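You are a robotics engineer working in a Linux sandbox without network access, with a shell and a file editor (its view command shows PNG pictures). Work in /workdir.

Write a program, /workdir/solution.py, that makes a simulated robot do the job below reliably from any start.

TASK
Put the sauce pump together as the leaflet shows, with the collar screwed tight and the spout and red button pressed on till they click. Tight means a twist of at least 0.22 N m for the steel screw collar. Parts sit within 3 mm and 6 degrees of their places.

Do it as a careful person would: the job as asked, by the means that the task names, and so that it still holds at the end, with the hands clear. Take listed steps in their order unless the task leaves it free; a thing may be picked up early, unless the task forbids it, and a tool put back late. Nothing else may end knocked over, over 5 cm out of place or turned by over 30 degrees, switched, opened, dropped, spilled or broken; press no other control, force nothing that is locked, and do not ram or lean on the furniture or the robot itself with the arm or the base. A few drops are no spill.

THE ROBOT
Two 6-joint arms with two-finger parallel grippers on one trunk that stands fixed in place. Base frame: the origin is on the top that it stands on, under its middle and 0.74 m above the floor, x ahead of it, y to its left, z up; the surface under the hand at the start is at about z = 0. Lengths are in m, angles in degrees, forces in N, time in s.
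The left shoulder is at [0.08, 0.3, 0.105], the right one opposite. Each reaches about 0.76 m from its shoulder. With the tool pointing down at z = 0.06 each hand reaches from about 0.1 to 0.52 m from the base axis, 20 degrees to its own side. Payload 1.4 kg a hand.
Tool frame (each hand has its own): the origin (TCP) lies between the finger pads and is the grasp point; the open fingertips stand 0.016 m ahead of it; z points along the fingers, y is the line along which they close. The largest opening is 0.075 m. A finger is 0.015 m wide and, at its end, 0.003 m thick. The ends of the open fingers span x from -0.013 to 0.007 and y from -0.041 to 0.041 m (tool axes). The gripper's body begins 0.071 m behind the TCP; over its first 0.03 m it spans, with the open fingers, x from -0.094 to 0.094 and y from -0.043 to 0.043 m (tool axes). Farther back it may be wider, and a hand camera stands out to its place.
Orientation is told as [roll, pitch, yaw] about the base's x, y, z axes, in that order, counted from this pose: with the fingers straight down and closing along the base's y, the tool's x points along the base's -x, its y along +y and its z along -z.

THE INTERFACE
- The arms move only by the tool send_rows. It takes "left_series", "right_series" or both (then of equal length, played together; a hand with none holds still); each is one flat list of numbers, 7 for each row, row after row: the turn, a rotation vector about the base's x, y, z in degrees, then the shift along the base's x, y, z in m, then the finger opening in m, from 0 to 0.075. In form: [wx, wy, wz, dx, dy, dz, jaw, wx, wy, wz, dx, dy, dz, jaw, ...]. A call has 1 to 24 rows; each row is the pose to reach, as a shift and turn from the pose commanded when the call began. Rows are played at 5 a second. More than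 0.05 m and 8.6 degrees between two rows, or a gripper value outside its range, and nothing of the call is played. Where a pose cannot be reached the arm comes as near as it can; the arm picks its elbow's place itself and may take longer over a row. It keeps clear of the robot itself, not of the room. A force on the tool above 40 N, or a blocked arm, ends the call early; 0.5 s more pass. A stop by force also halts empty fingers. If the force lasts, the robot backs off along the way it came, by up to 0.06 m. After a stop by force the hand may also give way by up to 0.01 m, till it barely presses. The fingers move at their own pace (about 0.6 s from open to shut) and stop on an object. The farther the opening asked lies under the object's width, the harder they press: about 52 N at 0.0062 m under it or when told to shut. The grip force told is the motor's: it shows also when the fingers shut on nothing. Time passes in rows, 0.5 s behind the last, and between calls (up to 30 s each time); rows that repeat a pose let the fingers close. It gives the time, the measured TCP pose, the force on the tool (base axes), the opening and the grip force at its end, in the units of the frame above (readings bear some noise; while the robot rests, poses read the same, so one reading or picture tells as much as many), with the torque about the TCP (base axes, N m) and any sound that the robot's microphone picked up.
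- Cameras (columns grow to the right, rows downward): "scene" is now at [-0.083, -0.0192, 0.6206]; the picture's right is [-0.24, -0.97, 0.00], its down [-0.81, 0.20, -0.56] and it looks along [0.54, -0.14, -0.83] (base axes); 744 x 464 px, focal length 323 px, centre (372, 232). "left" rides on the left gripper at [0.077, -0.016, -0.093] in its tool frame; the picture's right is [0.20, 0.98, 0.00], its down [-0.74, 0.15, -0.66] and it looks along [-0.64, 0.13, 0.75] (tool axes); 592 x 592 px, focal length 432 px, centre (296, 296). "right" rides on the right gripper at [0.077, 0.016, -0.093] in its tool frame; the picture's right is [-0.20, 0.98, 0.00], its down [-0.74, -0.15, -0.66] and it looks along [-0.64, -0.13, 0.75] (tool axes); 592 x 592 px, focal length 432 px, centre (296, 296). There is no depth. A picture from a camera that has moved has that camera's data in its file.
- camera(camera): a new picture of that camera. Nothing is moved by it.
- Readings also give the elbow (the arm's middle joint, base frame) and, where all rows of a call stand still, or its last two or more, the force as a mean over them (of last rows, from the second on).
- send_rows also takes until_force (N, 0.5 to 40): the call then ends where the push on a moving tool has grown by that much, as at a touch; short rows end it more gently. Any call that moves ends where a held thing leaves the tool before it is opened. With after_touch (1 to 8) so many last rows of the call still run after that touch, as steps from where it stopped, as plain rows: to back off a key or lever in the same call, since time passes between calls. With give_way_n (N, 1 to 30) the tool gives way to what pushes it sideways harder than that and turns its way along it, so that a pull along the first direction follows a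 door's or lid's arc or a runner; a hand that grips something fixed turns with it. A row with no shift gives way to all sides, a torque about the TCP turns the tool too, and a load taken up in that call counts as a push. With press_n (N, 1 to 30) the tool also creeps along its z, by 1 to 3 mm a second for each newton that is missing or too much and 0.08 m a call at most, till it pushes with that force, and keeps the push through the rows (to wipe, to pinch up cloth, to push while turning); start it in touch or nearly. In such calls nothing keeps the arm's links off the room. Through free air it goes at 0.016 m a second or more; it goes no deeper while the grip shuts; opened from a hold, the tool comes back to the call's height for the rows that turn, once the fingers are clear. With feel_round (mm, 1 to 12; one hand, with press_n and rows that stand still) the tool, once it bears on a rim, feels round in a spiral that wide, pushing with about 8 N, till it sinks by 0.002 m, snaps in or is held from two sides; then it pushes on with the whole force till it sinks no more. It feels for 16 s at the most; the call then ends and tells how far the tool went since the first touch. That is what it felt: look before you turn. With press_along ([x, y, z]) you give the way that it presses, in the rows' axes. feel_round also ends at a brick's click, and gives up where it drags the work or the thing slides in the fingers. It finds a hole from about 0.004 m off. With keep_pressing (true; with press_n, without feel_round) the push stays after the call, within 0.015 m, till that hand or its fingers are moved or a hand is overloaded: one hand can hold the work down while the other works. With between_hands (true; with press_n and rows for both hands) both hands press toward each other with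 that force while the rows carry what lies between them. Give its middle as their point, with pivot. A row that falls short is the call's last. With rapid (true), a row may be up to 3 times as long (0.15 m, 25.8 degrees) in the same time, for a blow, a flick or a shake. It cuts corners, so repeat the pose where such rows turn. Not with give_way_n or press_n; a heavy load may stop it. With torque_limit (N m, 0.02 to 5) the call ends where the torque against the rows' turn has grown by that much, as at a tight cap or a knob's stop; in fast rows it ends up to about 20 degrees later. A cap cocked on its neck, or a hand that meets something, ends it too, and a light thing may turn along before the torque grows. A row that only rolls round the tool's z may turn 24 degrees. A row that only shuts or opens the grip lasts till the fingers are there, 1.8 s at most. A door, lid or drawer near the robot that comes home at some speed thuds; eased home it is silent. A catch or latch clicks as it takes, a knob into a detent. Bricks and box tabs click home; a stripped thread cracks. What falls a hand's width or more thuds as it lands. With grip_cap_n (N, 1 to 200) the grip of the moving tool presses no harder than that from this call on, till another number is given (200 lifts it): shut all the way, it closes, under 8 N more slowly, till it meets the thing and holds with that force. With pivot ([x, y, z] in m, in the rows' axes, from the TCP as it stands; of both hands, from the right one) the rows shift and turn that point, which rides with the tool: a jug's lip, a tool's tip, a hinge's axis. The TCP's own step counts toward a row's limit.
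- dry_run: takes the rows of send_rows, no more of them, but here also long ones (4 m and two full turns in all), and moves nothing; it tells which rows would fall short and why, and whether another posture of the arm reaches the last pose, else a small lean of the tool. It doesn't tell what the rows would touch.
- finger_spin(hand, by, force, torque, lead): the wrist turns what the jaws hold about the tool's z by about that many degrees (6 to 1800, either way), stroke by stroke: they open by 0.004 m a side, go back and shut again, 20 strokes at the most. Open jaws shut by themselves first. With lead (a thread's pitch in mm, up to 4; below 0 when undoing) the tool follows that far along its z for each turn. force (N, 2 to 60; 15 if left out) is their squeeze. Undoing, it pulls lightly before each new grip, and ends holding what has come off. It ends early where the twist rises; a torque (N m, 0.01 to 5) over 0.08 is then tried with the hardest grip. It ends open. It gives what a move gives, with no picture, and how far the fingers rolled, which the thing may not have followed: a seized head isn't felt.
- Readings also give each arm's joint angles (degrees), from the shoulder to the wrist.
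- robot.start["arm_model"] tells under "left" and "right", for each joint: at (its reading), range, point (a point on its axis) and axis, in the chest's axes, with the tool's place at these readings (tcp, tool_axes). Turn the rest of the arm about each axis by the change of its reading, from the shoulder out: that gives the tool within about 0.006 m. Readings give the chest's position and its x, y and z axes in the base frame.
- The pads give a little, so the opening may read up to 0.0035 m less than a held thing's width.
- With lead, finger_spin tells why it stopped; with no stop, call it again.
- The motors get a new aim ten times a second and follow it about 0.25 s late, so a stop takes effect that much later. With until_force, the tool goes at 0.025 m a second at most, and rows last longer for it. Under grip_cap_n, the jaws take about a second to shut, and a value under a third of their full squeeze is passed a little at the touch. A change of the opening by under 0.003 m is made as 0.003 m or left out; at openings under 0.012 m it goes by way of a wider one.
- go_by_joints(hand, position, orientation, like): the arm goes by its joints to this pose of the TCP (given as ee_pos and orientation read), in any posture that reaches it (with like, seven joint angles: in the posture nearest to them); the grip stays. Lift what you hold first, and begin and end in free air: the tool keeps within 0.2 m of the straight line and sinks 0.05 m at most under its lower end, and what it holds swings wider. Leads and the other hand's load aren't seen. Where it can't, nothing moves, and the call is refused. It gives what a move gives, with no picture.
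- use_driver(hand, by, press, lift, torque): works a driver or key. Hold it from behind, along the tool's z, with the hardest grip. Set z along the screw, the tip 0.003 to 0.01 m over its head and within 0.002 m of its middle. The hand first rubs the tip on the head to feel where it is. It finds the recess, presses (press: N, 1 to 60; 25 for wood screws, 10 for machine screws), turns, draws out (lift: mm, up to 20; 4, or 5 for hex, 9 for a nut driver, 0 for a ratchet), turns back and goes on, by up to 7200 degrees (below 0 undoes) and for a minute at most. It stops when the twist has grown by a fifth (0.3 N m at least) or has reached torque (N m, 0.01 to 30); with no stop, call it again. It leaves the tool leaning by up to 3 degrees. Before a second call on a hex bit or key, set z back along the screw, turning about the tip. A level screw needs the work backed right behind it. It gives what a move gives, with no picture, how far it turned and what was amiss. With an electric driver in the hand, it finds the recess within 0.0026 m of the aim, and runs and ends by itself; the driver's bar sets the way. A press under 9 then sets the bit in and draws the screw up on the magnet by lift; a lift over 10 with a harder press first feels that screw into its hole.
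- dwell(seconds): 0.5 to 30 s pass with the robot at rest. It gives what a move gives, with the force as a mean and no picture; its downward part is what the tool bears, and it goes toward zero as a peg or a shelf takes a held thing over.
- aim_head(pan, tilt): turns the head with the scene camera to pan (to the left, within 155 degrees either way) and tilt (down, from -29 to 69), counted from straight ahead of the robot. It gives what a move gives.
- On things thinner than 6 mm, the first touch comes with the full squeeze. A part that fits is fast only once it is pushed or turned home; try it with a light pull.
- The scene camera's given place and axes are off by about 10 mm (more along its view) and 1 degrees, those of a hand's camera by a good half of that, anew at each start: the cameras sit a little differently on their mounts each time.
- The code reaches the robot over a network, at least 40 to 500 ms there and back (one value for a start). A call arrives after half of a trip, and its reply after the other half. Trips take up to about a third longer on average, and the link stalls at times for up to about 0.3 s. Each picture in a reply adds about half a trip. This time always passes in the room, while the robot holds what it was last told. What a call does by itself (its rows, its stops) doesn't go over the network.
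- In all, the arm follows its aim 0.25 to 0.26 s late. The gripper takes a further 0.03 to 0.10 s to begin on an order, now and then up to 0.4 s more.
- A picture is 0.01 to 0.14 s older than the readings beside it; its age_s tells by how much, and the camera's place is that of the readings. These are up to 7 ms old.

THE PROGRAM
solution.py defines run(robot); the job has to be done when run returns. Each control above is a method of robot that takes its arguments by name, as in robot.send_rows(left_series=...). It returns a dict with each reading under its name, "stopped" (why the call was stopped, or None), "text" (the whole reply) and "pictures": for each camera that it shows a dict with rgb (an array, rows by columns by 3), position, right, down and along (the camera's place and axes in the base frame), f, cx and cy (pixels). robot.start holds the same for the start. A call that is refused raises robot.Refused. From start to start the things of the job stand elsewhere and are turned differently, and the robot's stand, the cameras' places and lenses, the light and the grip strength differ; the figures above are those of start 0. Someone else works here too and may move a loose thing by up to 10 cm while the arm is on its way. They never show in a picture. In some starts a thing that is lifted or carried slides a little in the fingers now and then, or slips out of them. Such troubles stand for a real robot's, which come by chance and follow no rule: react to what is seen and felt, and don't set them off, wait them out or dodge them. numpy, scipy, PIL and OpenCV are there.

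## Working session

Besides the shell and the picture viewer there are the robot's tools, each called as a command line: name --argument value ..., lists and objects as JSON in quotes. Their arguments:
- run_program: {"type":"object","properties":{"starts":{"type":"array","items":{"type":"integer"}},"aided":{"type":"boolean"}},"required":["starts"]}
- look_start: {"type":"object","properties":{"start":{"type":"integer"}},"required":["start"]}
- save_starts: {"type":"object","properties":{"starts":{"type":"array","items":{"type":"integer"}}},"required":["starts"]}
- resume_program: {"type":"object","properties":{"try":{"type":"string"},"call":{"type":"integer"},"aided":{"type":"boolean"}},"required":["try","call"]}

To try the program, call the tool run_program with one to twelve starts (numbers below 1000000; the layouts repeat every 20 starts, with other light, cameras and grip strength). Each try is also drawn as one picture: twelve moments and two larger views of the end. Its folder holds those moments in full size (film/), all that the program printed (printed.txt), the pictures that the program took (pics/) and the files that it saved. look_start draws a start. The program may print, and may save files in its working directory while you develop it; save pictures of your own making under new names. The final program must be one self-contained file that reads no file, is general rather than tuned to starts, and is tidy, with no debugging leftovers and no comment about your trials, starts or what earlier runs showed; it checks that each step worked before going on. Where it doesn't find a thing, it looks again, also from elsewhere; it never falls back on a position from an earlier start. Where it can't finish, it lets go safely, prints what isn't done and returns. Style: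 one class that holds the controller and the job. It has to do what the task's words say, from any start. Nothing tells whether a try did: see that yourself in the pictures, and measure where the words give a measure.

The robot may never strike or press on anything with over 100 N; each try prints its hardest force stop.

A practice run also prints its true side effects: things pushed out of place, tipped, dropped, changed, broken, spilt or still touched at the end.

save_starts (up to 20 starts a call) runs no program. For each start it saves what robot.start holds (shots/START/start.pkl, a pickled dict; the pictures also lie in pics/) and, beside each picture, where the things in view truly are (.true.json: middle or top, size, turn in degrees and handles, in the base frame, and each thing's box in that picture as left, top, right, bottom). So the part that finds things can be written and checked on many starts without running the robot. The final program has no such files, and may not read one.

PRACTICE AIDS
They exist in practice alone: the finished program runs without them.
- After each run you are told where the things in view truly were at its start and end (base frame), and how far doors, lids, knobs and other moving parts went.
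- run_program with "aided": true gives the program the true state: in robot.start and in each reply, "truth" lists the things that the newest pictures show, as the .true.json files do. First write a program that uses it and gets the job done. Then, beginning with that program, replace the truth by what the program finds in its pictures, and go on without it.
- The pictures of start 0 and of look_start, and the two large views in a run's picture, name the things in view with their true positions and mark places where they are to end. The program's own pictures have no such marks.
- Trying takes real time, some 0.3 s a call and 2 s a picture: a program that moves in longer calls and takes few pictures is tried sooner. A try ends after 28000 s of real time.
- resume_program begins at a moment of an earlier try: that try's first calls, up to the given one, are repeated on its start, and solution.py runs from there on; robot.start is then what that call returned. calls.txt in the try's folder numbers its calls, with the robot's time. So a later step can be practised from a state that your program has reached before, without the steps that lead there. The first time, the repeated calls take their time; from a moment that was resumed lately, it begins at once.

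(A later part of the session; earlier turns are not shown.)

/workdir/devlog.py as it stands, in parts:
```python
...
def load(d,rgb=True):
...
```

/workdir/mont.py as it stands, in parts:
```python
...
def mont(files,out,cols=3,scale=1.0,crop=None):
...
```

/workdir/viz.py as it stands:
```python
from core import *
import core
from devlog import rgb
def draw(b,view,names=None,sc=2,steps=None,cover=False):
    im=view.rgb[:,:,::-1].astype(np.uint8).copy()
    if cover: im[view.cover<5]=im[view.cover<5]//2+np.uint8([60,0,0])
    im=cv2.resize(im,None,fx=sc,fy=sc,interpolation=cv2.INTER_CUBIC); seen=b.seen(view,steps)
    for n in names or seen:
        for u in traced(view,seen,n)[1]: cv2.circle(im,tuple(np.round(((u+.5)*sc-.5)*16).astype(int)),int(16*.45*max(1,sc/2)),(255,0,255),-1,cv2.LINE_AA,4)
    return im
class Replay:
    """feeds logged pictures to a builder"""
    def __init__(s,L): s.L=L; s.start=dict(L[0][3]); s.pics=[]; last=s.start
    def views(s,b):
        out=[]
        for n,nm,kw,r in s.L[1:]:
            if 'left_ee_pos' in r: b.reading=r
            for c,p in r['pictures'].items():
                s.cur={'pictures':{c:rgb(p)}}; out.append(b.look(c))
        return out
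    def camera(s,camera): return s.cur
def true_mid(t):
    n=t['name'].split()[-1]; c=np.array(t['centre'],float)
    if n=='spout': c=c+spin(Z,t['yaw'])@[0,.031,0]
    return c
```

```bash
cd /workdir && cat src/g_parts.py src/h_job.py
```

```text
    def take(self, name):
        """Pick a part up. Tells the stopover at which to set it down again, or None if it can go to its seat."""
        for _ in range(5):
            if name not in self.things and not self.seek(name):
                raise RuntimeError(f"the {name} can't be found")
            plan = self.plan(name)
            hand, self.things[name] = plan.hand, plan.start
            self.say('take', name, hand, round(plan.merit, 2), 'lean', round(180 - slant(plan.hold)), plan.stopover is not None and plan.stopover[:2, 3] * 100)  # dev
            self.park(OTHER[hand])
            self.opening[hand] = gape(name)
            self.misses.append((hand, plan.start @ plan.hold))  # till the part is gripped, or the plan outdated
            starts, ease = self.approaches(hand, name, plan.start @ plan.hold)
            self.travel(hand, starts[ease.argmax()])
            if self.confirm(name, hand):
                break
            if name in self.things:
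                self.misses.pop()
        else:
            raise RuntimeError(f"the {name} doesn't show clearly")
        goal = self.things[name] @ plan.hold
        self.glide(hand, goal @ pose(-0.008 * Z), 0.015)
        there = self.settle(hand, goal, within=0.0012) < 0.004
        width = self.grip(hand, 0, 15 if name == "ball" else 200) if there else 1
        self.tell(hand, 'shut')  # dev
        if abs(width + 0.0015 - span(name, plan.hold)) > 0.004:
            self.grip(hand, gape(name))
            self.withdraw(hand)
            raise RuntimeError(f"the {hand} hand missed the {name}")
        self.misses.pop()
        grip = inv(self.tool(hand)) @ self.things.pop(name)
        grip[1, 3] -= carry(grip, plan.hold[:3, 3])[1]
        if name == "ball":
            grip = pose(carry(grip, middle(name)), BALL_HOLD[:3, :3].T) @ pose(-middle(name))
        self.load = SimpleNamespace(hand=hand, name=name, width=width, grip=grip)
        self.glide(hand, LIFT @ self.tool(hand), 0.012)
        return plan.stopover

    def let_go(self, frame):
        """Open the hand, which leaves its part in this pose, and take it away."""
        hand, name, self.load = self.load.hand, self.load.name, None
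        self.things[name] = frame
        self.grip(hand, gape(name))
        self.withdraw(hand)

    def set_down(self, frame):
        """Carry the held part to a pose on the board and leave it there."""
        hand, goal = self.load.hand, frame @ inv(self.load.grip)
        self.travel(hand, LIFT @ goal)
        self.glide(hand, pose(0.006 * Z) @ goal, 0.01)
        self.glide(hand, pose(-0.002 * Z) @ goal, 0.003)
        self.tell(hand, 'down')  # dev
        self.relax(hand, max(-self.reading[hand + "_contact_force"][2], 0))
        self.tell(hand, 'relaxed')  # dev
        self.let_go(frame)

    def watch(self, hand, spot, other):
        """Have the idle hand look at a spot from the side, clear of the other arm at these joint readings. Tells whether it can."""
        azimuth, lean, far = np.array(list(product(np.arange(-120, 130, 10), (30, 40, 50), (0.24, 0.27, 0.3, 0.34)))).T
        turns = tool_turn(azimuth, lean)
        tools = pose(spot, turns) @ pose(-carry(self.mount[hand], far[:, None] * unit((0, -0.25, 1))))
        across = np.abs(np.sin(np.radians(azimuth - bearing(self.arm(OTHER[hand], other[0])[0][:3, 2]))))
        ease = np.minimum.reduce([self.ease(hand, tools @ pose(0.015 * Z), OPEN, other=joints) for joints in other])
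        merit = ease * (0.3 + across) * (0.6 - far) * (1 - np.abs(lean - 40) / 200)
        self.opening[hand] = OPEN
        for best in np.argsort(-merit)[:min(20, np.count_nonzero(merit))]:
            if self.route(hand, tools[best]) is not None:
                self.say('watch', hand, np.round(ease[best], 2), azimuth[best], lean[best], far[best], across[best].round(2))  # dev
                self.travel(hand, tools[best])
                return True
        return False

    def bring(self):
        """Carry the held part over the pump, with the idle hand or else the head looking on."""
        hand, name, held = self.load.hand, self.load.name, inv(self.load.grip)
        for _ in range(3):
            seats = self.seats(name)
            ease = self.seat_ease(hand, name, seats, held)
            if not ease.any():
                raise RuntimeError(f"the {hand} hand can't bring the {name} to its seat")
            heights = np.array([entry(name) + HOVER, release_height(name, held)])
            tools = seats[:, None] @ pose(heights[:, None] * Z) @ held
            tools = tools[(ease * (1 - np.nan_to_num(np.abs(self.solve(hand, tools[:, 0])[:, 4:]).sum(-1)) / 500)).argmax()]
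            self.park(OTHER[hand])
            self.travel(hand, tools[0])
            jar = self.things["jar"]
            watched = self.watch(OTHER[hand], carry(jar, (entry(name) + 0.01) * Z), self.solve(hand, tools))
            self.onlookers = hand, OTHER[hand] if watched else "scene"
            self.review([self.look("scene")])
            if same_place("jar", jar, self.things["jar"], 2):
                break

    def held(self):
        """The pose of the held part on the jar."""
        return inv(self.things["jar"]) @ self.tool(self.load.hand) @ self.load.grip

    def aim(self, height, shift=np.zeros(3), tip=np.zeros(3)):
        """The tool pose that holds the part over its base, with its foot at this height on the jar."""
        name, jar = self.load.name, self.things["jar"]
        mouth = carry(inv(jar) @ self.things[PARTS[name].base], 2 * middle(PARTS[name].base))
        yaw = bearing(self.held()[:3, 0])
        yaw -= wrapped(yaw, PERIOD[name]) if name in PERIOD else 0
        upright = pose((*mouth[:2], height), spin(Z, yaw))
        return jar @ nudged(upright, np.r_[shift, tip], HOLLOW.get(name, 0) * Z) @ inv(self.load.grip)

    def sight(self, first):
        """Fit the held part, the pump and both hands' poses to a picture from each side."""
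        name, views = self.load.name, [self.look(camera) for camera in self.onlookers]
        before = self.load.grip, self.things['jar'], self.tool(self.load.hand)  # dev
        if first:
            for view in views:
                if view.camera in SIDE:
                    self.register(view)
            starts = {}, *(self.search(views, [name], {name: self.freedom(name)}, 3) for _ in range(2))
            self.fit(views, [name], (10, 7, 5, 3), {}, starts)
        share = self.fit_pump(views, [name])
        self.say('sight', 'grip', (self.load.grip - before[0])[:3, 3] * 1000, vector_of(self.load.grip @ inv(before[0])), 'jar', (self.things['jar'] - before[1])[:2, 3] * 1000, 'tool', (self.tool(self.load.hand) - before[2])[:3, 3] * 1000, np.array([[100 * self.shows([v], n)[0] for v in views] for n in ([name], [PARTS[name].base], self.built)]).ravel().astype(int), 'at', self.held()[:3, 3] * 1000)  # dev
        self.snap(views, 'sight_' + name)  # dev
        if share < 0.4 or first and name != "ball" and self.shows(views, [name])[0] < 0.3:
            raise RuntimeError(f"the {name} doesn't show over the pump")

    def steer(self, *aim):
        """Bring the held part to an aim over its base, by looking and correcting."""
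        hand = self.load.hand
        for count in range(4):
            self.sight(count == 0)
            goal = self.aim(*aim)
            miss = ((goal - self.tool(hand)) @ self.load.grip)[:3, 3]
            if norm(miss[:2]) < 0.0008 and abs(miss[2]) < 0.002:
                break
            self.settle(hand, goal, self.load.grip[:3, 3])

    def lower(self, aims, step, force=0):
        """Take the held part through these aims, in touch. Tells the height that its foot gets to."""
        hand = self.load.hand
        self.press(hand, self.line(hand, [self.tool(hand), *(self.aim(*aim) for aim in aims)], step), self.load.grip[:3, 3], force)
        self.tell(hand, 'lower ' + str(self.held()[:3, 3] * 1000) + str(self.held()[:2, 2] * 57.3))  # dev
        return self.held()[2, 3]

    def insert(self):
        """Start the held part into or onto its base: tipped so that one edge leads, then pushed across and set upright."""
        hand, name = self.load.hand, self.load.name
        top, touch = entry(name), entry(name) - HOLLOW.get(name, 0)
        angle, rise = (4, 0.007) if name == "lid" else (7, 0.004)
        for turn in (0, 110, 220, 330):
            side = spin(Z, turn) @ unit((inv(self.things["jar"]) @ self.tool(hand))[:3, 2] * (-1, -1, 0))
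            side = np.sign(side) * (1, 1, 0) if name == "lid" else side
            shift, tip = 0.0025 * side * (-1 if PARTS[name].base in ("piston", "spout") else 1), angle * unit(np.cross(Z, side))
            self.steer(top + rise, -shift, tip)
            dip = (touch - 0.003, -shift, tip), (touch - 0.005, shift, tip), (touch - 0.007, shift), (touch - 0.01,)
            if self.lower([(touch + rise, -shift, tip), *dip], 0.002) < touch - (0.0035 if name in ("lid", "button") else 0.0055):
                return
            self.glide(hand, self.aim(top + 0.01), 0.01)
        raise RuntimeError(f"the {name} won't go into its place")

    def push_home(self):
        """Press the held part down ever harder till it clicks."""
        hand, name, clicks = self.load.hand, self.load.name, self.clicks
        joints, point = self.solve(hand, self.aim(PARTS[name].seat)[None]), self.load.grip[:3, 3]
        for force in (6, 12, 16, 20, 25, 30, 35):
            self.press(hand, joints.repeat(3, 0), point, force)
            self.tell(hand, f'push {force} {self.held()[:3, 3] * 1000}')  # dev
            if self.clicks > clicks:
                break
        self.relax(hand)
        if self.clicks == clicks:
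            raise RuntimeError(f"the {name} doesn't click")

    def inspect(self, name):
        """Look at a part that has just been let go, and count it as loose if it isn't in its place."""
        views = [self.look(camera) for camera in self.onlookers]
        self.fit_pump(views, [], {name: SEAT_SPREAD})
        self.read_label(views)
        (share, count), frame = self.shows(views, [name]), inv(self.things["jar"]) @ self.things[name]
        self.say('inspect', name, round(share, 2), count, frame[:3, 3] * 1000, slant(frame).round(1), 'label', round(self.label_vote, 2))  # dev
        self.snap(views, 'inspect_' + name)  # dev
        missing = count > 30 and share < 0.3
        astray = share > 0.5 and (abs(frame[2, 3] - PARTS[name].seat) > 0.0028 or slant(frame) > (2.5 if name == "lid" else 6))
        if missing or astray:
            self.built.remove(name)
            if missing:
                del self.things[name]
            raise RuntimeError(f"the {name} isn't in its place")

    def sink(self, depth):
        """Lower the held part till its foot is at this height; where it catches, try again a little to each side."""
        for side in (0 * X, X, -X, Y, -Y):
            goal = depth, 0.002 * side
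            height = self.lower([(self.held()[2, 3], 0.002 * side), goal], 0.004)
            if 0.004 < height - depth < 0.01:  # it may be only the joints' friction that holds it back
                height = self.lower([goal], 0.004, 3)
                self.relax(self.load.hand)
            if height < depth + 0.005:
                return
            self.lower([(height + 0.005,)], 0.005)
        raise RuntimeError(f"the {self.load.name} is stuck above its place")

    def seat(self):
        """Put the held part, which hangs over the pump, into its place and let it go."""
        hand, name = self.load.hand, self.load.name
        height = PARTS[name].seat + THREAD * (name == "collar")
        depth = max(height - 0.0015, release_height(name, inv(self.load.grip)) * (name in ("ball", *SLENDER)))
        if name == "ball":
            self.steer(depth + 0.005)
        else:
            self.insert()
        if name == "collar":
            self.steer(entry("ball") + 0.005)
        if name in ("spout", "button"):
            self.push_home()
        else:
            self.sink(depth)
        held = inv(self.load.grip)
        self.built.append(name)
        self.let_go(self.aim(height) @ self.load.grip)
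        if name in ("lid", "barrel", "piston"):
            self.inspect(name)
        if name == "spout":
            self.align(hand, held)

    def align(self, hand, held):
        """See that the seated spout points to the label's side; where it doesn't, take it like this again and turn it."""
        for _ in range(4):
            views, spreads = [self.look(camera) for camera in self.onlookers], {"spout": np.r_[np.zeros(5), 4]}
            self.fit(views, ["spout"], (5, 3), spreads, [{}, self.search(views, ["spout"], spreads, 2, 100)])
            self.fit_pump(views, [], {"spout": SEAT_SPREAD / 2})
            spout, point = self.things["spout"], inv(held)[:3, 3]
            miss = bearing((inv(self.things["jar"]) @ spout)[:3, 0])
            self.say('align', round(miss, 1), round(self.shows(views, ['spout'])[0], 2), (inv(self.things['jar']) @ spout)[:3, 3] * 1000)  # dev
            self.snap(views, 'align')  # dev
            if abs(miss) < 2.5:
                return
            self.glide(hand, spout @ held @ pose(-0.008 * Z), 0.015)
            self.settle(hand, spout @ held)
            self.grip(hand, 0)
            self.things["spout"] = spout @ turned(Z, -miss)
            self.press(hand, self.line(hand, [spout @ held, self.things["spout"] @ held], 0.005, 2), point)
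            self.grip(hand, gape("spout"))
            self.withdraw(hand)
        print("The spout doesn't point straight to the label's side.")

    def stroke(self):
        """The hand that can turn the collar farthest at a time, and its holds along that clockwise stroke."""
        (grid, liking), options = holds("collar"), []
        grid, liking = grid[:, ::3], liking[:, ::3]
        for hand in SIDE:
            tools = pose(self.things["collar"][:3, 3]) @ grid
            ease = np.minimum(*(self.ease(hand, step, OPEN, ("collar",)) for step in (tools, tools @ BACK_OFF)))
            for count in range(4, 13):
                merit = np.min([np.roll(ease, step, 0) for step in range(count)], 0) * liking ** 3 * count
                first, kind = np.unravel_index(merit.argmax(), merit.shape)
                options.append((merit.max(), hand, grid[first - np.arange(count), kind]))
        merit, hand, stroke = max(options, key=lambda option: option[0])
        self.say('stroke', hand, round(merit, 1), len(stroke), round(180 - slant(stroke[0])))  # dev
        if merit <= 0:
            raise RuntimeError("no hand can turn the collar")
        return hand, stroke

    def twist(self, hand, tools):
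        """Turn the gripped collar along these tool poses, row by row once it resists. Tells whether it has come tight.

        Bearing down keeps the jar from turning along, up to a twist that is still safe for the thread.
        """
        point, joints = carry(inv(tools[0]), self.things["collar"][:3, 3]), self.line(hand, tools, 0.005, 4)
        self.press(hand, joints[:1].repeat(2, 0), point, 9)
        self.tell(hand, 'idle')  # dev
        if self.reading[hand + "_wrist_torque"][2] < TIGHT / 2:
            self.press(hand, joints, point, 9, torque_limit=TIGHT / 2)
            self.tell(hand, 'twist')  # dev
        twists = [0, 0]
        for row in joints[norm(joints - self.joints(hand), axis=1).argmin() + 1:]:
            self.press(hand, row[None].repeat(2, 0), point, 12)
            twists.append(self.reading[hand + "_wrist_torque"][2])
            if min(twists[-2:]) > TIGHT:
                break
        if twists[2:]: self.say('steps', np.round(np.array(twists[2:]) * 100))  # dev
        self.relax(hand)
        return min(twists[-2:]) > TIGHT

    def screw(self):
        """Screw the collar down stroke by stroke till it is tight."""
        hand, stroke = self.stroke()
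        self.park(OTHER[hand])
        self.opening[hand], tight = OPEN, False
        self.travel(hand, pose(self.things["collar"][:3, 3]) @ stroke[0] @ BACK_OFF)
        self.register(self.look(hand))
        for _ in range(30):
            view = self.look(hand)
            self.find_pump([view], 0.002, 4)
            self.fit_pump([view], [], dict.fromkeys(self.built, np.zeros(6)) | {"collar": np.r_[0.001 * Z, 0, 0, 0]})
            above = (inv(self.things["jar"]) @ self.things["collar"])[2, 3] - PARTS["collar"].seat
            self.say('screw', round(self.shows([view], self.built)[0], 2), round(self.shows([view], ['collar'])[0], 2), round(above * 1000, 1), self.things['jar'][:2, 3] * 1000, round(bearing(self.things['jar'][:3, 0]), 1))  # dev
            self.snap([view], 'screw')  # dev
            if self.shows([view], ["collar"])[0] < 0.35:
                break
            tools = pose(self.things["collar"][:3, 3]) @ stroke
            self.settle(hand, tools[0], within=0.0012)
            self.grip(hand, 0)
            try:
                tight = self.twist(hand, tools)
            finally:
                self.grip(hand, OPEN)
            self.things["collar"] = pose(-min(above, PITCH * len(stroke) / 36) * Z) @ self.things["collar"]
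            if tight:
                break
            self.play(hand, self.solve(hand, tools[::-1]))
        self.withdraw(hand)
        self.park(hand)
        self.find_pump([self.look("scene")], 0.005, 15)
        if not tight or above > THREAD / 2:
            raise RuntimeError("the collar isn't screwed home")

    def stand_jar(self):
        """See that the jar stands level and well on the board, where both hands can work on it."""
        for count in range(4):
            jar = self.things.get("jar")
            if jar is not None and slant(jar) < 2 and board_edge(self.things["board"], jar[:3, 3])[0] > 0.032 \
                    and (count or self.failures or norm(jar[:2, 3] - WORK_PLACE) < 0.16):
                self.built.append("jar")
                return
            self.set_down(self.take("jar"))
            self.park(*SIDE)
            self.find("jar", [self.look("scene")])
        raise RuntimeError("the jar doesn't stand well")

    def add(self, name):
        """Do what is left of one step of the leaflet."""
        if not self.things:
            self.survey()
        if name == "jar":
            self.stand_jar()
        for _ in range(4):
            if name not in self.built:
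                stopover = None if self.load else self.take(name)
                if stopover is None:
                    self.bring()
                    self.seat()
                else:
                    self.set_down(stopover)
        if name not in self.built:
            raise RuntimeError(f"no hold suits the {name}")
        if name == "collar":
            self.screw()

    def put_aside(self):
        """Set the held part down wherever there is room."""
        hand, name, held = self.load.hand, self.load.name, inv(self.load.grip)
        frames = np.array(list(self.stopovers(name, self.tool(hand)[:2, 3])))
        ease = np.minimum(*(self.ease(hand, frames @ held @ step, gape(name), (name,)) for step in (np.eye(4), BACK_OFF)))
        if ease.any():
            self.set_down(frames[ease.argmax()])

    def recover(self):
        """Get clear after a trouble, and see what has changed."""
        if self.load and self.built and norm(self.held()[:2, 3]) < 0.02:
            self.glide(self.load.hand, self.aim(entry(self.load.name) + HOVER), 0.01)
        self.park(*SIDE)
        self.review([self.look("scene")])
        if self.load and (self.failures > 1 or self.load.name == "jar"):
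            self.put_aside()

    def persist(self, name):
        """Try one step of the leaflet till it is done. Tells whether it is."""
        for self.failures in range(8):
            try:
                if self.failures:
                    self.recover()
                self.add(name)
                self.mark(name)  # dev
                return True
            except (RuntimeError, self.robot.Refused) as trouble:
                print(f"Trouble with the {name}: {trouble}")
                self.say('TROUBLE', name, trouble)  # dev
                self.mark(f'trouble_{self.robot.n}')  # dev
        return False

    def build(self):
        """Do the whole job, and leave the hands empty and clear."""
        self.raise_arms()
        left = list(PARTS)
        while left and self.persist(left[0]):
            left.pop(0)
        try:
            self.recover() if self.load else self.park(*SIDE)
        except (RuntimeError, self.robot.Refused) as trouble:
            print(f"Trouble with getting clear: {trouble}")
        print("Not done: " + ", ".join(left) if left else "The pump is put together.")


def run(robot):
    PumpBuilder(robot).build()
```

```bash
cd /workdir && cat build.py mk.sh dv.sh rp.py exp/lib.py dev.py ed.py t_plan.py; ls; ls src
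```

```text
import sys,glob,re
src=''.join(open(f).read() for f in sorted(glob.glob('/workdir/src/[a-z]_*.py')))
open('/workdir/core.py','w').write(src+'\n'+open('/workdir/dev.py').read())
if len(sys.argv)>1:
    src+='\n\nimport sys; sys.path.insert(0,"/workdir")\n'+open('/workdir/dev.py').read()+'\n'+(open(sys.argv[2]).read() if len(sys.argv)>2 else '')
else:
    src=''.join(l for l in src.splitlines(True) if not l.rstrip().endswith('# dev'))
open('/workdir/solution.py','w').write(src)
cat /workdir/exp/lib.py - > /workdir/exp/cur.py && cd /workdir && python3 build.py dev exp/cur.py
d=$(ls -d /workdir/runs/*_start${1}| tail -1); grep -v '   settle' $d/dev.txt | sed -n "/${2:-MARK survey}/,\$p" | cut -c1-${3:-230} | sed 's/  */ /g'; echo $d
from core import *; import core; from devlog import load, rgb; import pickle, glob
from mont import mont
draw=core._draw
class Fake:
    def __init__(s,L): s.L={n:r for n,nm,kw,r in L}; s.start=L[0][3]; s.n=0
    def camera(s,camera): return {'pictures':{camera:rgb(s.L[s.n]['pictures'][camera])}}
def rundir(k): return sorted(glob.glob(f'/workdir/runs/*_start{k}'))[-1] if isinstance(k,int) else '/workdir/runs/'+k
def restore(k,tag):
    d=rundir(k); f=glob.glob(f'{d}/st_{tag}.pkl') if isinstance(tag,str) else glob.glob(f'{d}/d_{tag:03d}_*.pkl')
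    st=pickle.load(open(f[0],'rb')); b=PumpBuilder.__new__(PumpBuilder); b.__dict__.update(st if isinstance(st,dict) else st[0]); b.robot=Fake(load(d)); return b
def view(b,n):
    L=b.robot.L; b.reading=next(L[k] for k in range(n,-1,-1) if 'left_ee_pos' in L.get(k,{})); b.robot.n=n
    return b.look(next(iter(L[n]['pictures'])))
def cams(b): return [(n,next(iter(r['pictures']))) for n,r in b.robot.L.items() if r['pictures'] and n]
def true(b,n): 
    L=b.robot.L; return {t['name'].split()[-1]:t for k in range(n+1) for t in L.get(k,{}).get('truth') or []}
def truth(b,*names):
    for t in b.robot.truth or []:
        if t['name'].split()[-1] in names: b.say('TRUE',t['name'].split()[-1],t['centre'],'yaw',t['yaw'],'tilt',t['tilt'],t['foot_top_z'])
def pics(b,tag): b.snap([b.look('left'),b.look('right')],tag)
def upgrade(b):
    for k,v in dict(label_vote=1,screwed=0,tight=False,clicks=0,failures=0).items(): b.__dict__.setdefault(k,v)
    return b
def ending(b):
    b.snap([b.look('scene')],'end'); truth(b,*PARTS); b.say('END')
def whole(robot):
    b=PumpBuilder(Logged(robot))
    b.build(); ending(b)
def onward(robot,d,tag,n,recover=False):
    b=upgrade(_resume(robot,f'/workdir/runs/{d}/st_{tag}.pkl',n))
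    if recover: b.recover()
    for name in list(PARTS)[len(b.built):]:
        if not b.persist(name): break
    b.park(*SIDE); ending(b)
from devlog import Logged
import pickle, os, time, resource
_T0=time.time()
np.set_printoptions(suppress=True,precision=1,linewidth=200,legacy='1.25')
def _say(self,*a):
    if isinstance(self.robot,Logged):
        with open('dev.txt','a') as f: print(f"[{self.robot.n} {self.reading['t']:.0f}s]",*a,*([f"wall {time.time()-_T0:.0f} cpu {time.process_time():.0f} mem {resource.getrusage(0).ru_maxrss//1024}"] if a[0] in('MARK','END') else []),file=f)
    elif os.environ.get('SAY'): print(*a)
def _state(self): return {k:v for k,v in self.__dict__.items() if k not in('robot','reading','views','note')}
def _mark(self,tag):
    if isinstance(self.robot,Logged):
        pickle.dump(_state(self),open(f'st_{tag}.pkl','wb')); self.say('MARK',tag)
def _draw(b,view,names=None,sc=2,steps=None,cover=False):
    im=view.rgb[:,:,::-1].astype(np.uint8).copy()
    if cover: im[view.cover<5]=im[view.cover<5]//2+np.uint8([60,0,0])
    im=cv2.resize(im,None,fx=sc,fy=sc,interpolation=cv2.INTER_CUBIC); seen=b.seen(view,steps)
    for n in names or seen:
        for u in traced(view,seen,n)[1]: cv2.circle(im,tuple(np.round(((u+.5)*sc-.5)*16).astype(int)),int(16*.45*max(1,sc/2)),(255,0,255),-1,cv2.LINE_AA,4)
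    return im
def _snap(self,views,tag,names=None):
    if isinstance(self.robot,Logged):
        cv2.imwrite(f'd_{self.robot.n:03d}_{tag}.jpg',np.hstack([cv2.resize(_draw(self,v,names,sc=1),(592,592)) if v.camera=='scene' else _draw(self,v,names,sc=1) for v in views]))
        pickle.dump((_state(self),[{k:w for k,w in v.__dict__.items() if k not in('rgb','layers','cover')} for v in views]),open(f'd_{self.robot.n:03d}_{tag}.pkl','wb'))
def _resume(robot,path,n):
    b=PumpBuilder.__new__(PumpBuilder); st=pickle.load(open(path,'rb')); b.__dict__.update(st if isinstance(st,dict) else st[0]); b.robot=Logged(robot); b.__dict__.setdefault('heading',dict.fromkeys(SIDE,np.zeros(6))); b.reading=robot.start; b.robot.n=n; return b
def _tell(self,hand,tag=''):
    r=self.reading; rest=' '.join(dict.fromkeys(l for l in r['text'].split('\n') if not l.startswith(('left_','right_','t:','chest','head','left joints','right joints'))))
    self.say(tag,'tcp',self.tool(hand)[:3,3]*1000,'F',np.array(r.get(hand+'_mean force',r[hand+'_contact_force'])),'T',np.array(r[hand+'_wrist_torque'])*100,'w %.1f g %.0f'%(r[hand+'_width']*1000,r[hand+'_grasp_force']),'|',rest[:300])
PumpBuilder.say=_say; PumpBuilder.mark=_mark; PumpBuilder.snap=_snap; PumpBuilder.tell=_tell
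import fcntl, ctypes, gc
_survey=PumpBuilder.survey
def _trim(): gc.collect(); ctypes.CDLL('libc.so.6').malloc_trim(0)
def _locked(self):
    if not isinstance(self.robot,Logged): return _survey(self)
    f=open(f'/tmp/survey{os.getpid()%997%3}.lock','w'); fcntl.flock(f,fcntl.LOCK_EX)
    try: _survey(self)
    finally: _trim(); f.close()
PumpBuilder.survey=_locked
_mark0=PumpBuilder.mark
PumpBuilder.mark=lambda self,tag:(_trim(),_mark0(self,tag))
def sub(f,a,b):
    import glob
    f=glob.glob(f'/workdir/src/{f}_*.py')[0] if len(f)==1 else f
    s=open(f).read(); assert s.count(a)==1,(f,a,s.count(a)); open(f,'w').write(s.replace(a,b))
def meth(f,name,new):
    """replace a method or function"""
    import glob,re
    f=glob.glob(f'/workdir/src/{f}_*.py')[0] if len(f)==1 else f
    s=open(f).read(); m=re.search(r'^( *)def '+name+r'\(',s,re.M); ind=m.group(1)
    e=re.search(r'\n\n+(?='+(ind+r'\S|\S' if ind else r'\S')+')',s[m.start():]); end=m.start()+e.start() if e else len(s.rstrip('\n'))
    open(f,'w').write(s[:m.start()]+new.strip('\n')+s[end:] if new else s[:m.start()]+s[end:].lstrip('\n'))
from t_find import *
def two(i):
    b,V,th=setup(i); b.things=pickle.load(open(f'v/things{i}.pkl','rb')); t=time.time(); b.calibrated=dict(b.trim)
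    if 'rest' in b.things: b.things['ball']=pose(Z*.010)@b.things['rest']
    o=f"{i}"
    for n in PARTS:
        j=b.things['jar']
        if n=='jar' and slant(j)<2 and board_edge(b.things['board'],j[:3,3])[0]>0.032 and norm(j[:2,3]-WORK_PLACE)<0.16: b.built=['jar']; continue
        if n in b.things:
            for k in range(3):
                try: p=b.plan(n)
                except RuntimeError as e: o+=f' {n} NONE'; break
                o+=f" {n[:3] if not k else '>'} {p.hand[0]}{p.merit*100:.0f}/{180-slant(p.hold):.0f}"
                if p.stopover is None: break
                b.things[n]=p.stopover; o+=f"{(p.stopover[:2,3]*100).astype(int)}{'L' if slant(p.stopover)>1 else ''}"
                if n=='jar': break
        b.things[n]=b.things['jar']@pose(Z*PARTS[n].seat); b.built.append(n)
    return o+f' {time.time()-t:.0f}s'
if __name__=='__main__':
  with Pool(2) as p:
    for s in p.imap(two,list(map(int,sys.argv[1:])) or range(20)): print(s,flush=True)
__pycache__
build.py
cams.pkl
cams2.pkl
core.py
data.py
dev.py
devlog.py
dv.sh
ed.py
exp
exp0.py
fing.pkl
fing.py
kin.py
lg.py
mk.sh
mon.sh
mon.txt
mont.py
pics
rp.py
runs
sh.pkl
sh.py
shots
solution.py
src
src_034
src_037
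start0
t1.py
t2.py
t3.py
t4.py
t5.py
t6.py
t7.py
t_arm.py
t_ball.py
t_cal.py
t_find.py
t_look.py
t_mount.py
t_noz.py
t_plan.py
t_s7.py
t_s7b.py
t_servo.py
t_slip.py
t_x.py
t_y.py
t_z.py
tr.py
v
vis0.py
viz.py
a_geom.py
b_vision.py
c_motion.py
d_see.py
e_plan.py
f_job.py
g_parts.py
h_job.py
```

```bash
cd /workdir && grep -H "slipped out" runs/*/dev.txt | sed 's/runs\///; s/\/dev.txt//' | awk '{print $1,$2,$4}' | tr '\n' ';'; echo; cat devlog.py
```

```text
008_start10:[6 38s] the;031_start1:[210 309s] collar;031_start5:[49 101s] lid;031_start5:[60 122s] lid;031_start5:[235 421s] collar;034_start3:[49 107s] lid;034_start3:[200 354s] collar;034_start7:[63 155s] lid;034_start7:[232 419s] piston;034_start8:[175 246s] ball;037_start100:[162 327s] spring;037_start108:[49 110s] lid;038_start109:[140 241s] spring;038_start109:[303 456s] piston;038_start111:[96 172s] barrel;038_start115:[34 69s] lid;038_start115:[182 328s] collar;038_start115:[192 346s] collar;038_start115:[393 794s] spout;038_start115:[923 1871s] spout;038_start127:[191 317s] spring;038_start127:[403 664s] collar;
import pickle, numpy as np
class Logged:
    """dev only: records every call and reply"""
    def __init__(s, robot):
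        s._r=robot; s.start=robot.start; s.Refused=robot.Refused; s._f=open('log.pkl','wb'); s.n=0; s.truth=robot.start.get('truth')
        s._put('start',{},robot.start)
    def _put(s,name,kw,r):
        d={k:v for k,v in r.items() if k!='pictures'}
        d['pictures']={c:{k:v for k,v in p.items() if k!='rgb'} for c,p in r.get('pictures',{}).items()}
        pickle.dump((s.n,name,kw,d),s._f); s._f.flush()
    def __getattr__(s,name):
        def call(**kw):
            s.n+=1
            r=getattr(s._r,name)(**kw); s._put(name,kw,r); s.truth=r.get('truth',s.truth); return r
        return call
def load(d,rgb=True):
    import glob,cv2,re
    out=[]; f=open(d+'/log.pkl','rb')
    while True:
        try: out.append(pickle.load(f))
        except EOFError: break
    if rgb:
        fs={}
        for p in sorted(glob.glob(d+'/pics/*.png'),key=lambda p:int(p.split('/')[-1].split('_')[0])): fs.setdefault(p[:-4].split('_')[-1],[]).append(p)
        for n,name,kw,r in out:
            for c,p in r['pictures'].items():
                if fs.get(c): p['file']=fs[c].pop(0)
    return out
def rgb(p):
    import cv2
    return dict(p,rgb=cv2.imread(p['file'])[:,:,::-1].copy())
```

```bash
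cd /workdir && export OMP_NUM_THREADS=1 OPENBLAS_NUM_THREADS=1 && cat > t1.py <<'E'
from devlog import load
import glob,re,numpy as np
for d in sorted(glob.glob('runs/03[1-8]_*')):
    try: txt=open(d+'/dev.txt').read()
    except: continue
    ev=re.findall(r'\[(\d+) \d+s\] TROUBLE (\w+) the \w+ slipped out of the (\w+)',txt)
    if not ev: continue
    L={n:(nm,kw,r) for n,nm,kw,r in load(d,False)}
    for n,name,hand in ev:
        n=int(n); o=[]
        k=n
        while k>0 and not (L[k][0]=='send_rows' and 'grip_cap_n' in L[k][1]): k-=1
        t0=L[k][2]['t']; p0=np.array(L[k][2][hand+'_ee_pos'])
        for j in range(k+1,n+1):
            r=L[j][2]
            if hand+'_ee_pos' in r and hand+'_series' in L[j][1]: o.append('%.1fs dz%d d%d'%(r['t']-t0,1000*(r[hand+'_ee_pos'][2]-p0[2]),1000*np.linalg.norm((np.array(r[hand+'_ee_pos'])-p0)[:2])))
        after=None
        for j in range(n+1,max(L)+1):
            for t in L[j][2].get('truth') or []:
                if t['name'].split()[-1]==name and after is None: after=(np.round(t['centre'],3).tolist(),t['tilt'])
            if after: break
        print(d[5:],name,o[-3:],L[n][2]['stopped'] and L[n][2]['stopped'][:30],after)
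E
python3 t1.py
```

```text
031_start1 collar ['306.3s dz-67 d132', '307.4s dz-67 d132', '308.8s dz-40 d132'] stopped in row 4 (right hand): ([0.279, -0.26, 0.025], 0)
031_start5 lid ['98.0s dz-70 d122', '99.7s dz-50 d122', '101.3s dz75 d117'] stopped in row 4 (left hand):  ([0.411, 0.172, 0.029], 0)
031_start5 lid ['117.2s dz-69 d124', '118.8s dz-50 d122', '121.6s dz101 d160'] stopped in row 7 (left hand):  ([0.405, 0.188, 0.029], 0)
031_start5 collar ['417.3s dz-87 d71', '419.2s dz-87 d71', '421.0s dz-64 d71'] stopped in row 4 (right hand): ([0.364, -0.238, 0.025], 0)
034_start3 lid ['103.2s dz-76 d185', '104.7s dz-55 d183', '106.8s dz44 d181'] stopped in row 4 (left hand):  ([0.338, 0.117, 0.029], 0)
034_start3 collar ['350.9s dz-76 d30', '352.4s dz-75 d29', '353.9s dz-49 d28'] stopped in row 4 (right hand): ([0.371, -0.293, 0.025], 0)
034_start7 lid ['149.0s dz-92 d329', '150.5s dz-74 d327', '155.4s dz181 d53'] stopped in row 14 (right hand) ([0.4, -0.211, 0.029], 0)
034_start7 piston ['411.7s dz92 d452', '416.3s dz211 d71', '419.1s dz151 d226'] stopped in row 9 (right hand): ([0.347, -0.15, 0.022], 95)
034_start8 ball ['244.2s dz-75 d267', '245.4s dz-72 d266', '246.3s dz-60 d265'] stopped in row 3 (left hand):  ([0.162, -0.573, 0.008], 103)
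037_start100 spring ['1.7s dz20 d1', '4.3s dz114 d150'] stopped in row 9 (left hand):  ([0.366, -0.005, 0.024], 90)
037_start108 lid ['1.5s dz20 d2', '3.2s dz129 d32'] stopped in row 4 (left hand):  ([0.336, 0.079, 0.029], 0)
038_start109 spring ['1.3s dz25 d1'] stopped in row 4 (left hand):  ([0.178, 0.193, 0.012], 90)
038_start109 piston ['1.5s dz19 d2', '3.0s dz111 d69'] stopped in row 5 (left hand):  ([0.378, 0.041, 0.022], 95)
038_start111 barrel ['1.7s dz23 d1'] stopped in row 4 (left hand):  ([0.348, 0.164, 0.065], 0)
038_start115 lid ['1.6s dz22 d3', '4.0s dz170 d20'] stopped in row 6 (left hand):  ([0.386, 0.232, 0.029], 0)
038_start115 collar ['1.7s dz26 d1'] stopped in row 4 (right hand): ([0.289, -0.155, 0.025], 0)
038_start115 collar ['1.5s dz26 d1'] stopped in row 4 (right hand): ([0.289, -0.156, 0.025], 0)
038_start115 spout ['1.6s dz25 d0', '3.3s dz126 d55'] stopped in row 5 (right hand): ([0.358, -0.278, 0.023], 90)
038_start115 spout ['1.2s dz17 d0'] stopped in row 3 (right hand): ([0.357, -0.274, 0.023], 90)
038_start127 spring ['1.4s dz21 d1', '4.1s dz44 d139'] stopped in row 10 (left hand): ([0.316, 0.16, 0.024], 90)
038_start127 collar ['1.5s dz23 d2'] stopped in row 4 (right hand): ([0.37, -0.351, 0.025], 0)
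```

```bash
cd /workdir && cat t_find.py mont.py; ls v | head -30 | tr '\n' ' '; ls runs/038_start111 | tr '\n' ' ' | cut -c1-1500; grep -n "find collar\|seen\|TROUBLE" runs/038_start111/dev.txt | cut -c1-150 | head -40
```

```text
from viz import *; from data import *; from mont import mont; import time,sys,pickle
np.set_printoptions(suppress=True,precision=1,linewidth=150)
from multiprocessing import Pool
cv2.setNumThreads(1)
def setup(i):
    L,pics,th=survey(i); r=Replay(L); b=PumpBuilder(r); V=r.views(b)
    b.things,b.trim,b.mount,pl=pickle.load(open(f'v/cal{i}.pkl','rb'))
    for w,p in zip(V,pl): w.play=p; b.cover(w)
    return b,V[:1]+V[2:5]+V[6:9],th
def one(i):
    b,V,th=setup(i); t=time.time()
    B=b.things['board']; tb=pose((*th['board']['centre'][:2],0),spin(Z,th['board']['yaw']+90)); W=tb@inv(B)
    o=[f"{i}"]
    for n in ('lid','jar','button','piston','spout','barrel','collar','rest','spring'):
        f=b.find(n,V)
        if not f: o.append(f'{n}:NONE{b.note}'); continue
        if n=='jar': o.append(f'({b.read_label(V):.2f})')
        F=W@b.things[n]; e=norm(carry(F,middle(n))-true_mid(th[n]))*1000; de=slant(F)-th[n]['tilt']
        dy=wrapped(bearing(F[:3,0])-th[n]['yaw'],180 if n=='lid' else 360) if n in('jar','lid','spout') else 0
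        o.append(f"{n[:3]} {b.note[1]:.2f}"+(f" **e{e:.0f} t{de:.0f} y{dy:.0f}" if e>4 or abs(de)>4 or abs(dy)>3 else ''))
    cv2.imwrite(f'v/f{i}.png',draw(b,V[0],cover=True)[200:770,120:1440]); mont([draw(b,w,sc=1) for w in V[1:]],f'v/c{i}.png',3)
    pickle.dump(b.things,open(f'v/things{i}.pkl','wb'))
    return ' '.join(o)+f' {time.time()-t:.0f}s'
if __name__=='__main__':
    with Pool(2) as p:
        for s in p.imap(one,list(map(int,sys.argv[1:])) or range(20)): print(s,flush=True)
import sys,cv2,numpy as np,glob,os
def mont(files,out,cols=3,scale=1.0,crop=None):
    ims=[]
    for f in files:
        im=cv2.imread(f) if isinstance(f,str) else f
        if crop: im=im[crop[1]:crop[3],crop[0]:crop[2]]
        if scale!=1: im=cv2.resize(im,None,fx=scale,fy=scale,interpolation=cv2.INTER_AREA if scale<1 else cv2.INTER_CUBIC)
        im=im.copy()
        if isinstance(f,str): cv2.putText(im,os.path.basename(f)[:-4],(3,14),0,0.5,(0,255,255),1)
        ims.append(im)
    H=max(i.shape[0] for i in ims);W=max(i.shape[1] for i in ims)
    rows=(len(ims)+cols-1)//cols
    o=np.zeros((rows*H,cols*W,3),np.uint8)
    for k,i in enumerate(ims): o[k//cols*H:k//cols*H+i.shape[0],k%cols*W:k%cols*W+i.shape[1]]=i
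    cv2.imwrite(out,o)
if __name__=='__main__':
    d=sys.argv[1]; cols=int(sys.argv[2]); sc=float(sys.argv[3])
    fs=[]
    for a in sys.argv[4:]: fs+=sorted(glob.glob(f'{d}/pics/{int(a):03d}_*.png'))
    mont(fs,'/workdir/v/m.png',cols,sc)
c0.png c1.png c10.png c11.png c12.png c13.png c14.png c15.png c16.png c17.png c18.png c19.png c2.png c3.png c4.png c5.png c6.png c7.png c8.png c9.png cal0.pkl cal1.pkl cal10.pkl cal11.pkl cal12.pkl cal13.pkl cal14.pkl cal15.pkl cal16.pkl cal17.pkl calls.txt d_026_survey.jpg d_026_survey.pkl d_029_take_jar.jpg d_029_take_jar.pkl d_045_take_lid.jpg d_045_take_lid.pkl d_055_sight_lid.jpg d_055_sight_lid.pkl d_061_sight_lid.jpg d_061_sight_lid.pkl d_065_sight_lid.jpg d_065_sight_lid.pkl d_068_sight_lid.jpg d_068_sight_lid.pkl d_073_sight_lid.jpg d_073_sight_lid.pkl d_081_sight_lid.jpg d_081_sight_lid.pkl d_087_inspect_lid.jpg d_087_inspect_lid.pkl d_091_take_barrel.jpg d_091_take_barrel.pkl d_102_take_barrel.jpg d_102_take_barrel.pkl d_111_sight_barrel.jpg d_111_sight_barrel.pkl d_115_sight_barrel.jpg d_115_sight_barrel.pkl d_118_sight_barrel.jpg d_118_sight_barrel.pkl d_124_inspect_barrel.jpg d_124_inspect_barrel.pkl d_128_take_ball.jpg d_128_take_ball.pkl d_137_sight_ball.jpg d_137_sight_ball.pkl d_141_sight_ball.jpg d_141_sight_ball.pkl d_144_sight_ball.jpg d_144_sight_ball.pkl d_151_take_spring.jpg d_151_take_spring.pkl d_161_sight_spring.jpg d_161_sight_spring.pkl d_166_sight_spring.jpg d_166_sight_spring.pkl d_170_sight_spring.jpg d_170_sight_spring.pkl d_173_sight_spring.jpg d_173_sight_spring.pkl d_181_take_piston.jpg d_181_take_piston.pkl d_191_sight_piston.jpg d_191_sight_piston.pkl d_200_sight_piston.jpg d_200_sight_piston.pkl d_203_sight_piston.jpg d_203_sight_piston.pkl d_209_inspect_piston.jpg d_209_inspect_piston.pkl d_213_take_collar.jpg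 d_213_take_collar.pkl d_223_take_collar.jpg d_223_take_collar.pkl d_237_take_collar.jpg d_237_take_collar.pkl d_247_take_collar.jpg d_247_take_collar.pkl d_259_take_collar.
9:[26 36s] find collar scene 0 False
12:[26 36s] find collar left 36 [ 464.6 -155.    14.8]
15:[29 63s] seen 0.76 [-0.1  0.4  0. ] [-0.1 -0.  -0.  -0.  -0.2  0.1 -0.2 -0.7  0.7]
22:[45 94s] seen 0.74 [ 1.8 -3.6  0. ] [-0.1 -0.1  0.2  0.4  0.4 -0.1  3.8 -4.3  1.3]
37:[91 163s] seen 0.78 [-2.   0.8  0. ] [-0.  -0.  -0.1 -0.1 -0.6 -0.1  0.8 -2.7  0. ]
39:[96 172s] TROUBLE barrel the barrel slipped out of the left hand
43:[102 182s] seen 0.76 [-1.6 -1.5  0. ] [ 0.1 -0.1 -0.1 -0.2  0.2  0.1  1.6 -1.4 -0.7]
54:[128 229s] seen 0.98 [-0.7  0.3  0. ] [ 0.   0.1  0.   0.   0.2 -0.1 -0.8 -0.1  0. ]
63:[151 267s] seen 1.0 [ 1.1 -0.   0. ] [ 0.  -0.1 -0.2 -0.3 -0.4 -0.2  0.2 -2.6  1.1]
74:[181 313s] seen 0.9 [0.4 0.3 0. ] [-0.2  0.  -0.  -0.   0.2  0.3  0.   0.3  0.6]
85:[213 361s] seen 0.59 [ 0.1 -5.8  2.4] [-0.4 -0.1 -0.1 -0.3 -0.   0.4 -1.5 -0.8 -0.5]
86:[213 361s] find collar right 100 [ 466.9 -161.4   17.1]
88:[218 370s] TROUBLE collar the right hand missed the collar
91:[223 378s] seen 0.66 [0.9 7.4 0.3] [-0.5 -0.1 -0.1 -0.2  0.1  0.2 -0.1 -1.2  0.5]
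93:[232 392s] TROUBLE collar the right hand missed the collar
96:[237 400s] seen 0.63 [ 1.6 -0.9 -0.2] [-0.7 -0.  -0.1 -0.1 -0.1  0.6 -1.6 -0.2 -0.3]
98:[242 410s] TROUBLE collar the right hand missed the collar
101:[247 418s] seen 0.61 [-0.3 -3.6  0.9] [-0.5 -0.1 -0.1 -0.3  0.2  0.4  0.2 -0.1 -2.3]
103:[254 430s] TROUBLE collar the right hand missed the collar
106:[259 438s] seen 0.62 [1.8 6.8 0.2] [-0.7  0.1  0.1  0.1 -0.1  0.3 -0.6 -3.1 -2.8]
108:[264 448s] TROUBLE collar the right hand missed the collar
111:[269 456s] seen 0.66 [2.4 5.2 1.1] [-0.5  0.1  0.1  0.2 -0.2  0.3 -1.9 -3.8 -1.7]
113:[277 469s] TROUBLE collar the right hand missed the collar
116:[282 478s] seen 0.46 [ 0.8 -1.  -0.1] [-0.3  0.2  0.2  0.4  0.1  0.3 -2.9 -3.8 -2.6]
117:[282 478s] find collar right 0 False
119:[288 489s] TROUBLE collar the right hand missed the collar
121:[290 493s] find collar scene 36 [ 464.9 -356.4   12. ]
123:[293 498s] seen 0.68 [ 0.2 -1.2  0. ] [-0.4 -0.  -0.  -0.  -0.   0.3  1.1 -0.8 -0.1]
173:[443 850s] seen 0.91 [0.5 1.1 0. ] [-0.   0.2  0.1  0.2  0.9  0.3 -0.9  0.4  0.7]
178:[457 878s] seen 0.82 [-1.5 -0.6  0. ] [-0.1  0.  -0.1 -0.2  0.2 -0.1  0.3  0.9  3.2]
192:[493 933s] seen 0.53 [0.  0.2 0. ] [ 0.1  0.2  0.2  0.3  0.2  0.2  0.4 -0.1 -1.3]
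196:[500 945s] TROUBLE button the left hand finds no free way
199:[500 945s] TROUBLE button the left hand finds no free way
202:[500 945s] TROUBLE button the left hand finds no free way
205:[500 945s] TROUBLE button the left hand finds no free way
208:[500 945s] TROUBLE button the left hand finds no free way
211:[500 945s] TROUBLE button the left hand finds no free way
214:[500 945s] TROUBLE button the left hand finds no free way
217:[500 945s] TROUBLE button the left hand finds no free way
```

```bash
cd /workdir && python3 -c "
from mont import mont
mont(['runs/038_start111/d_213_take_collar.jpg','runs/038_start111/d_293_take_collar.jpg'],'v/m.png',2)"
```

```text
(no output)
```

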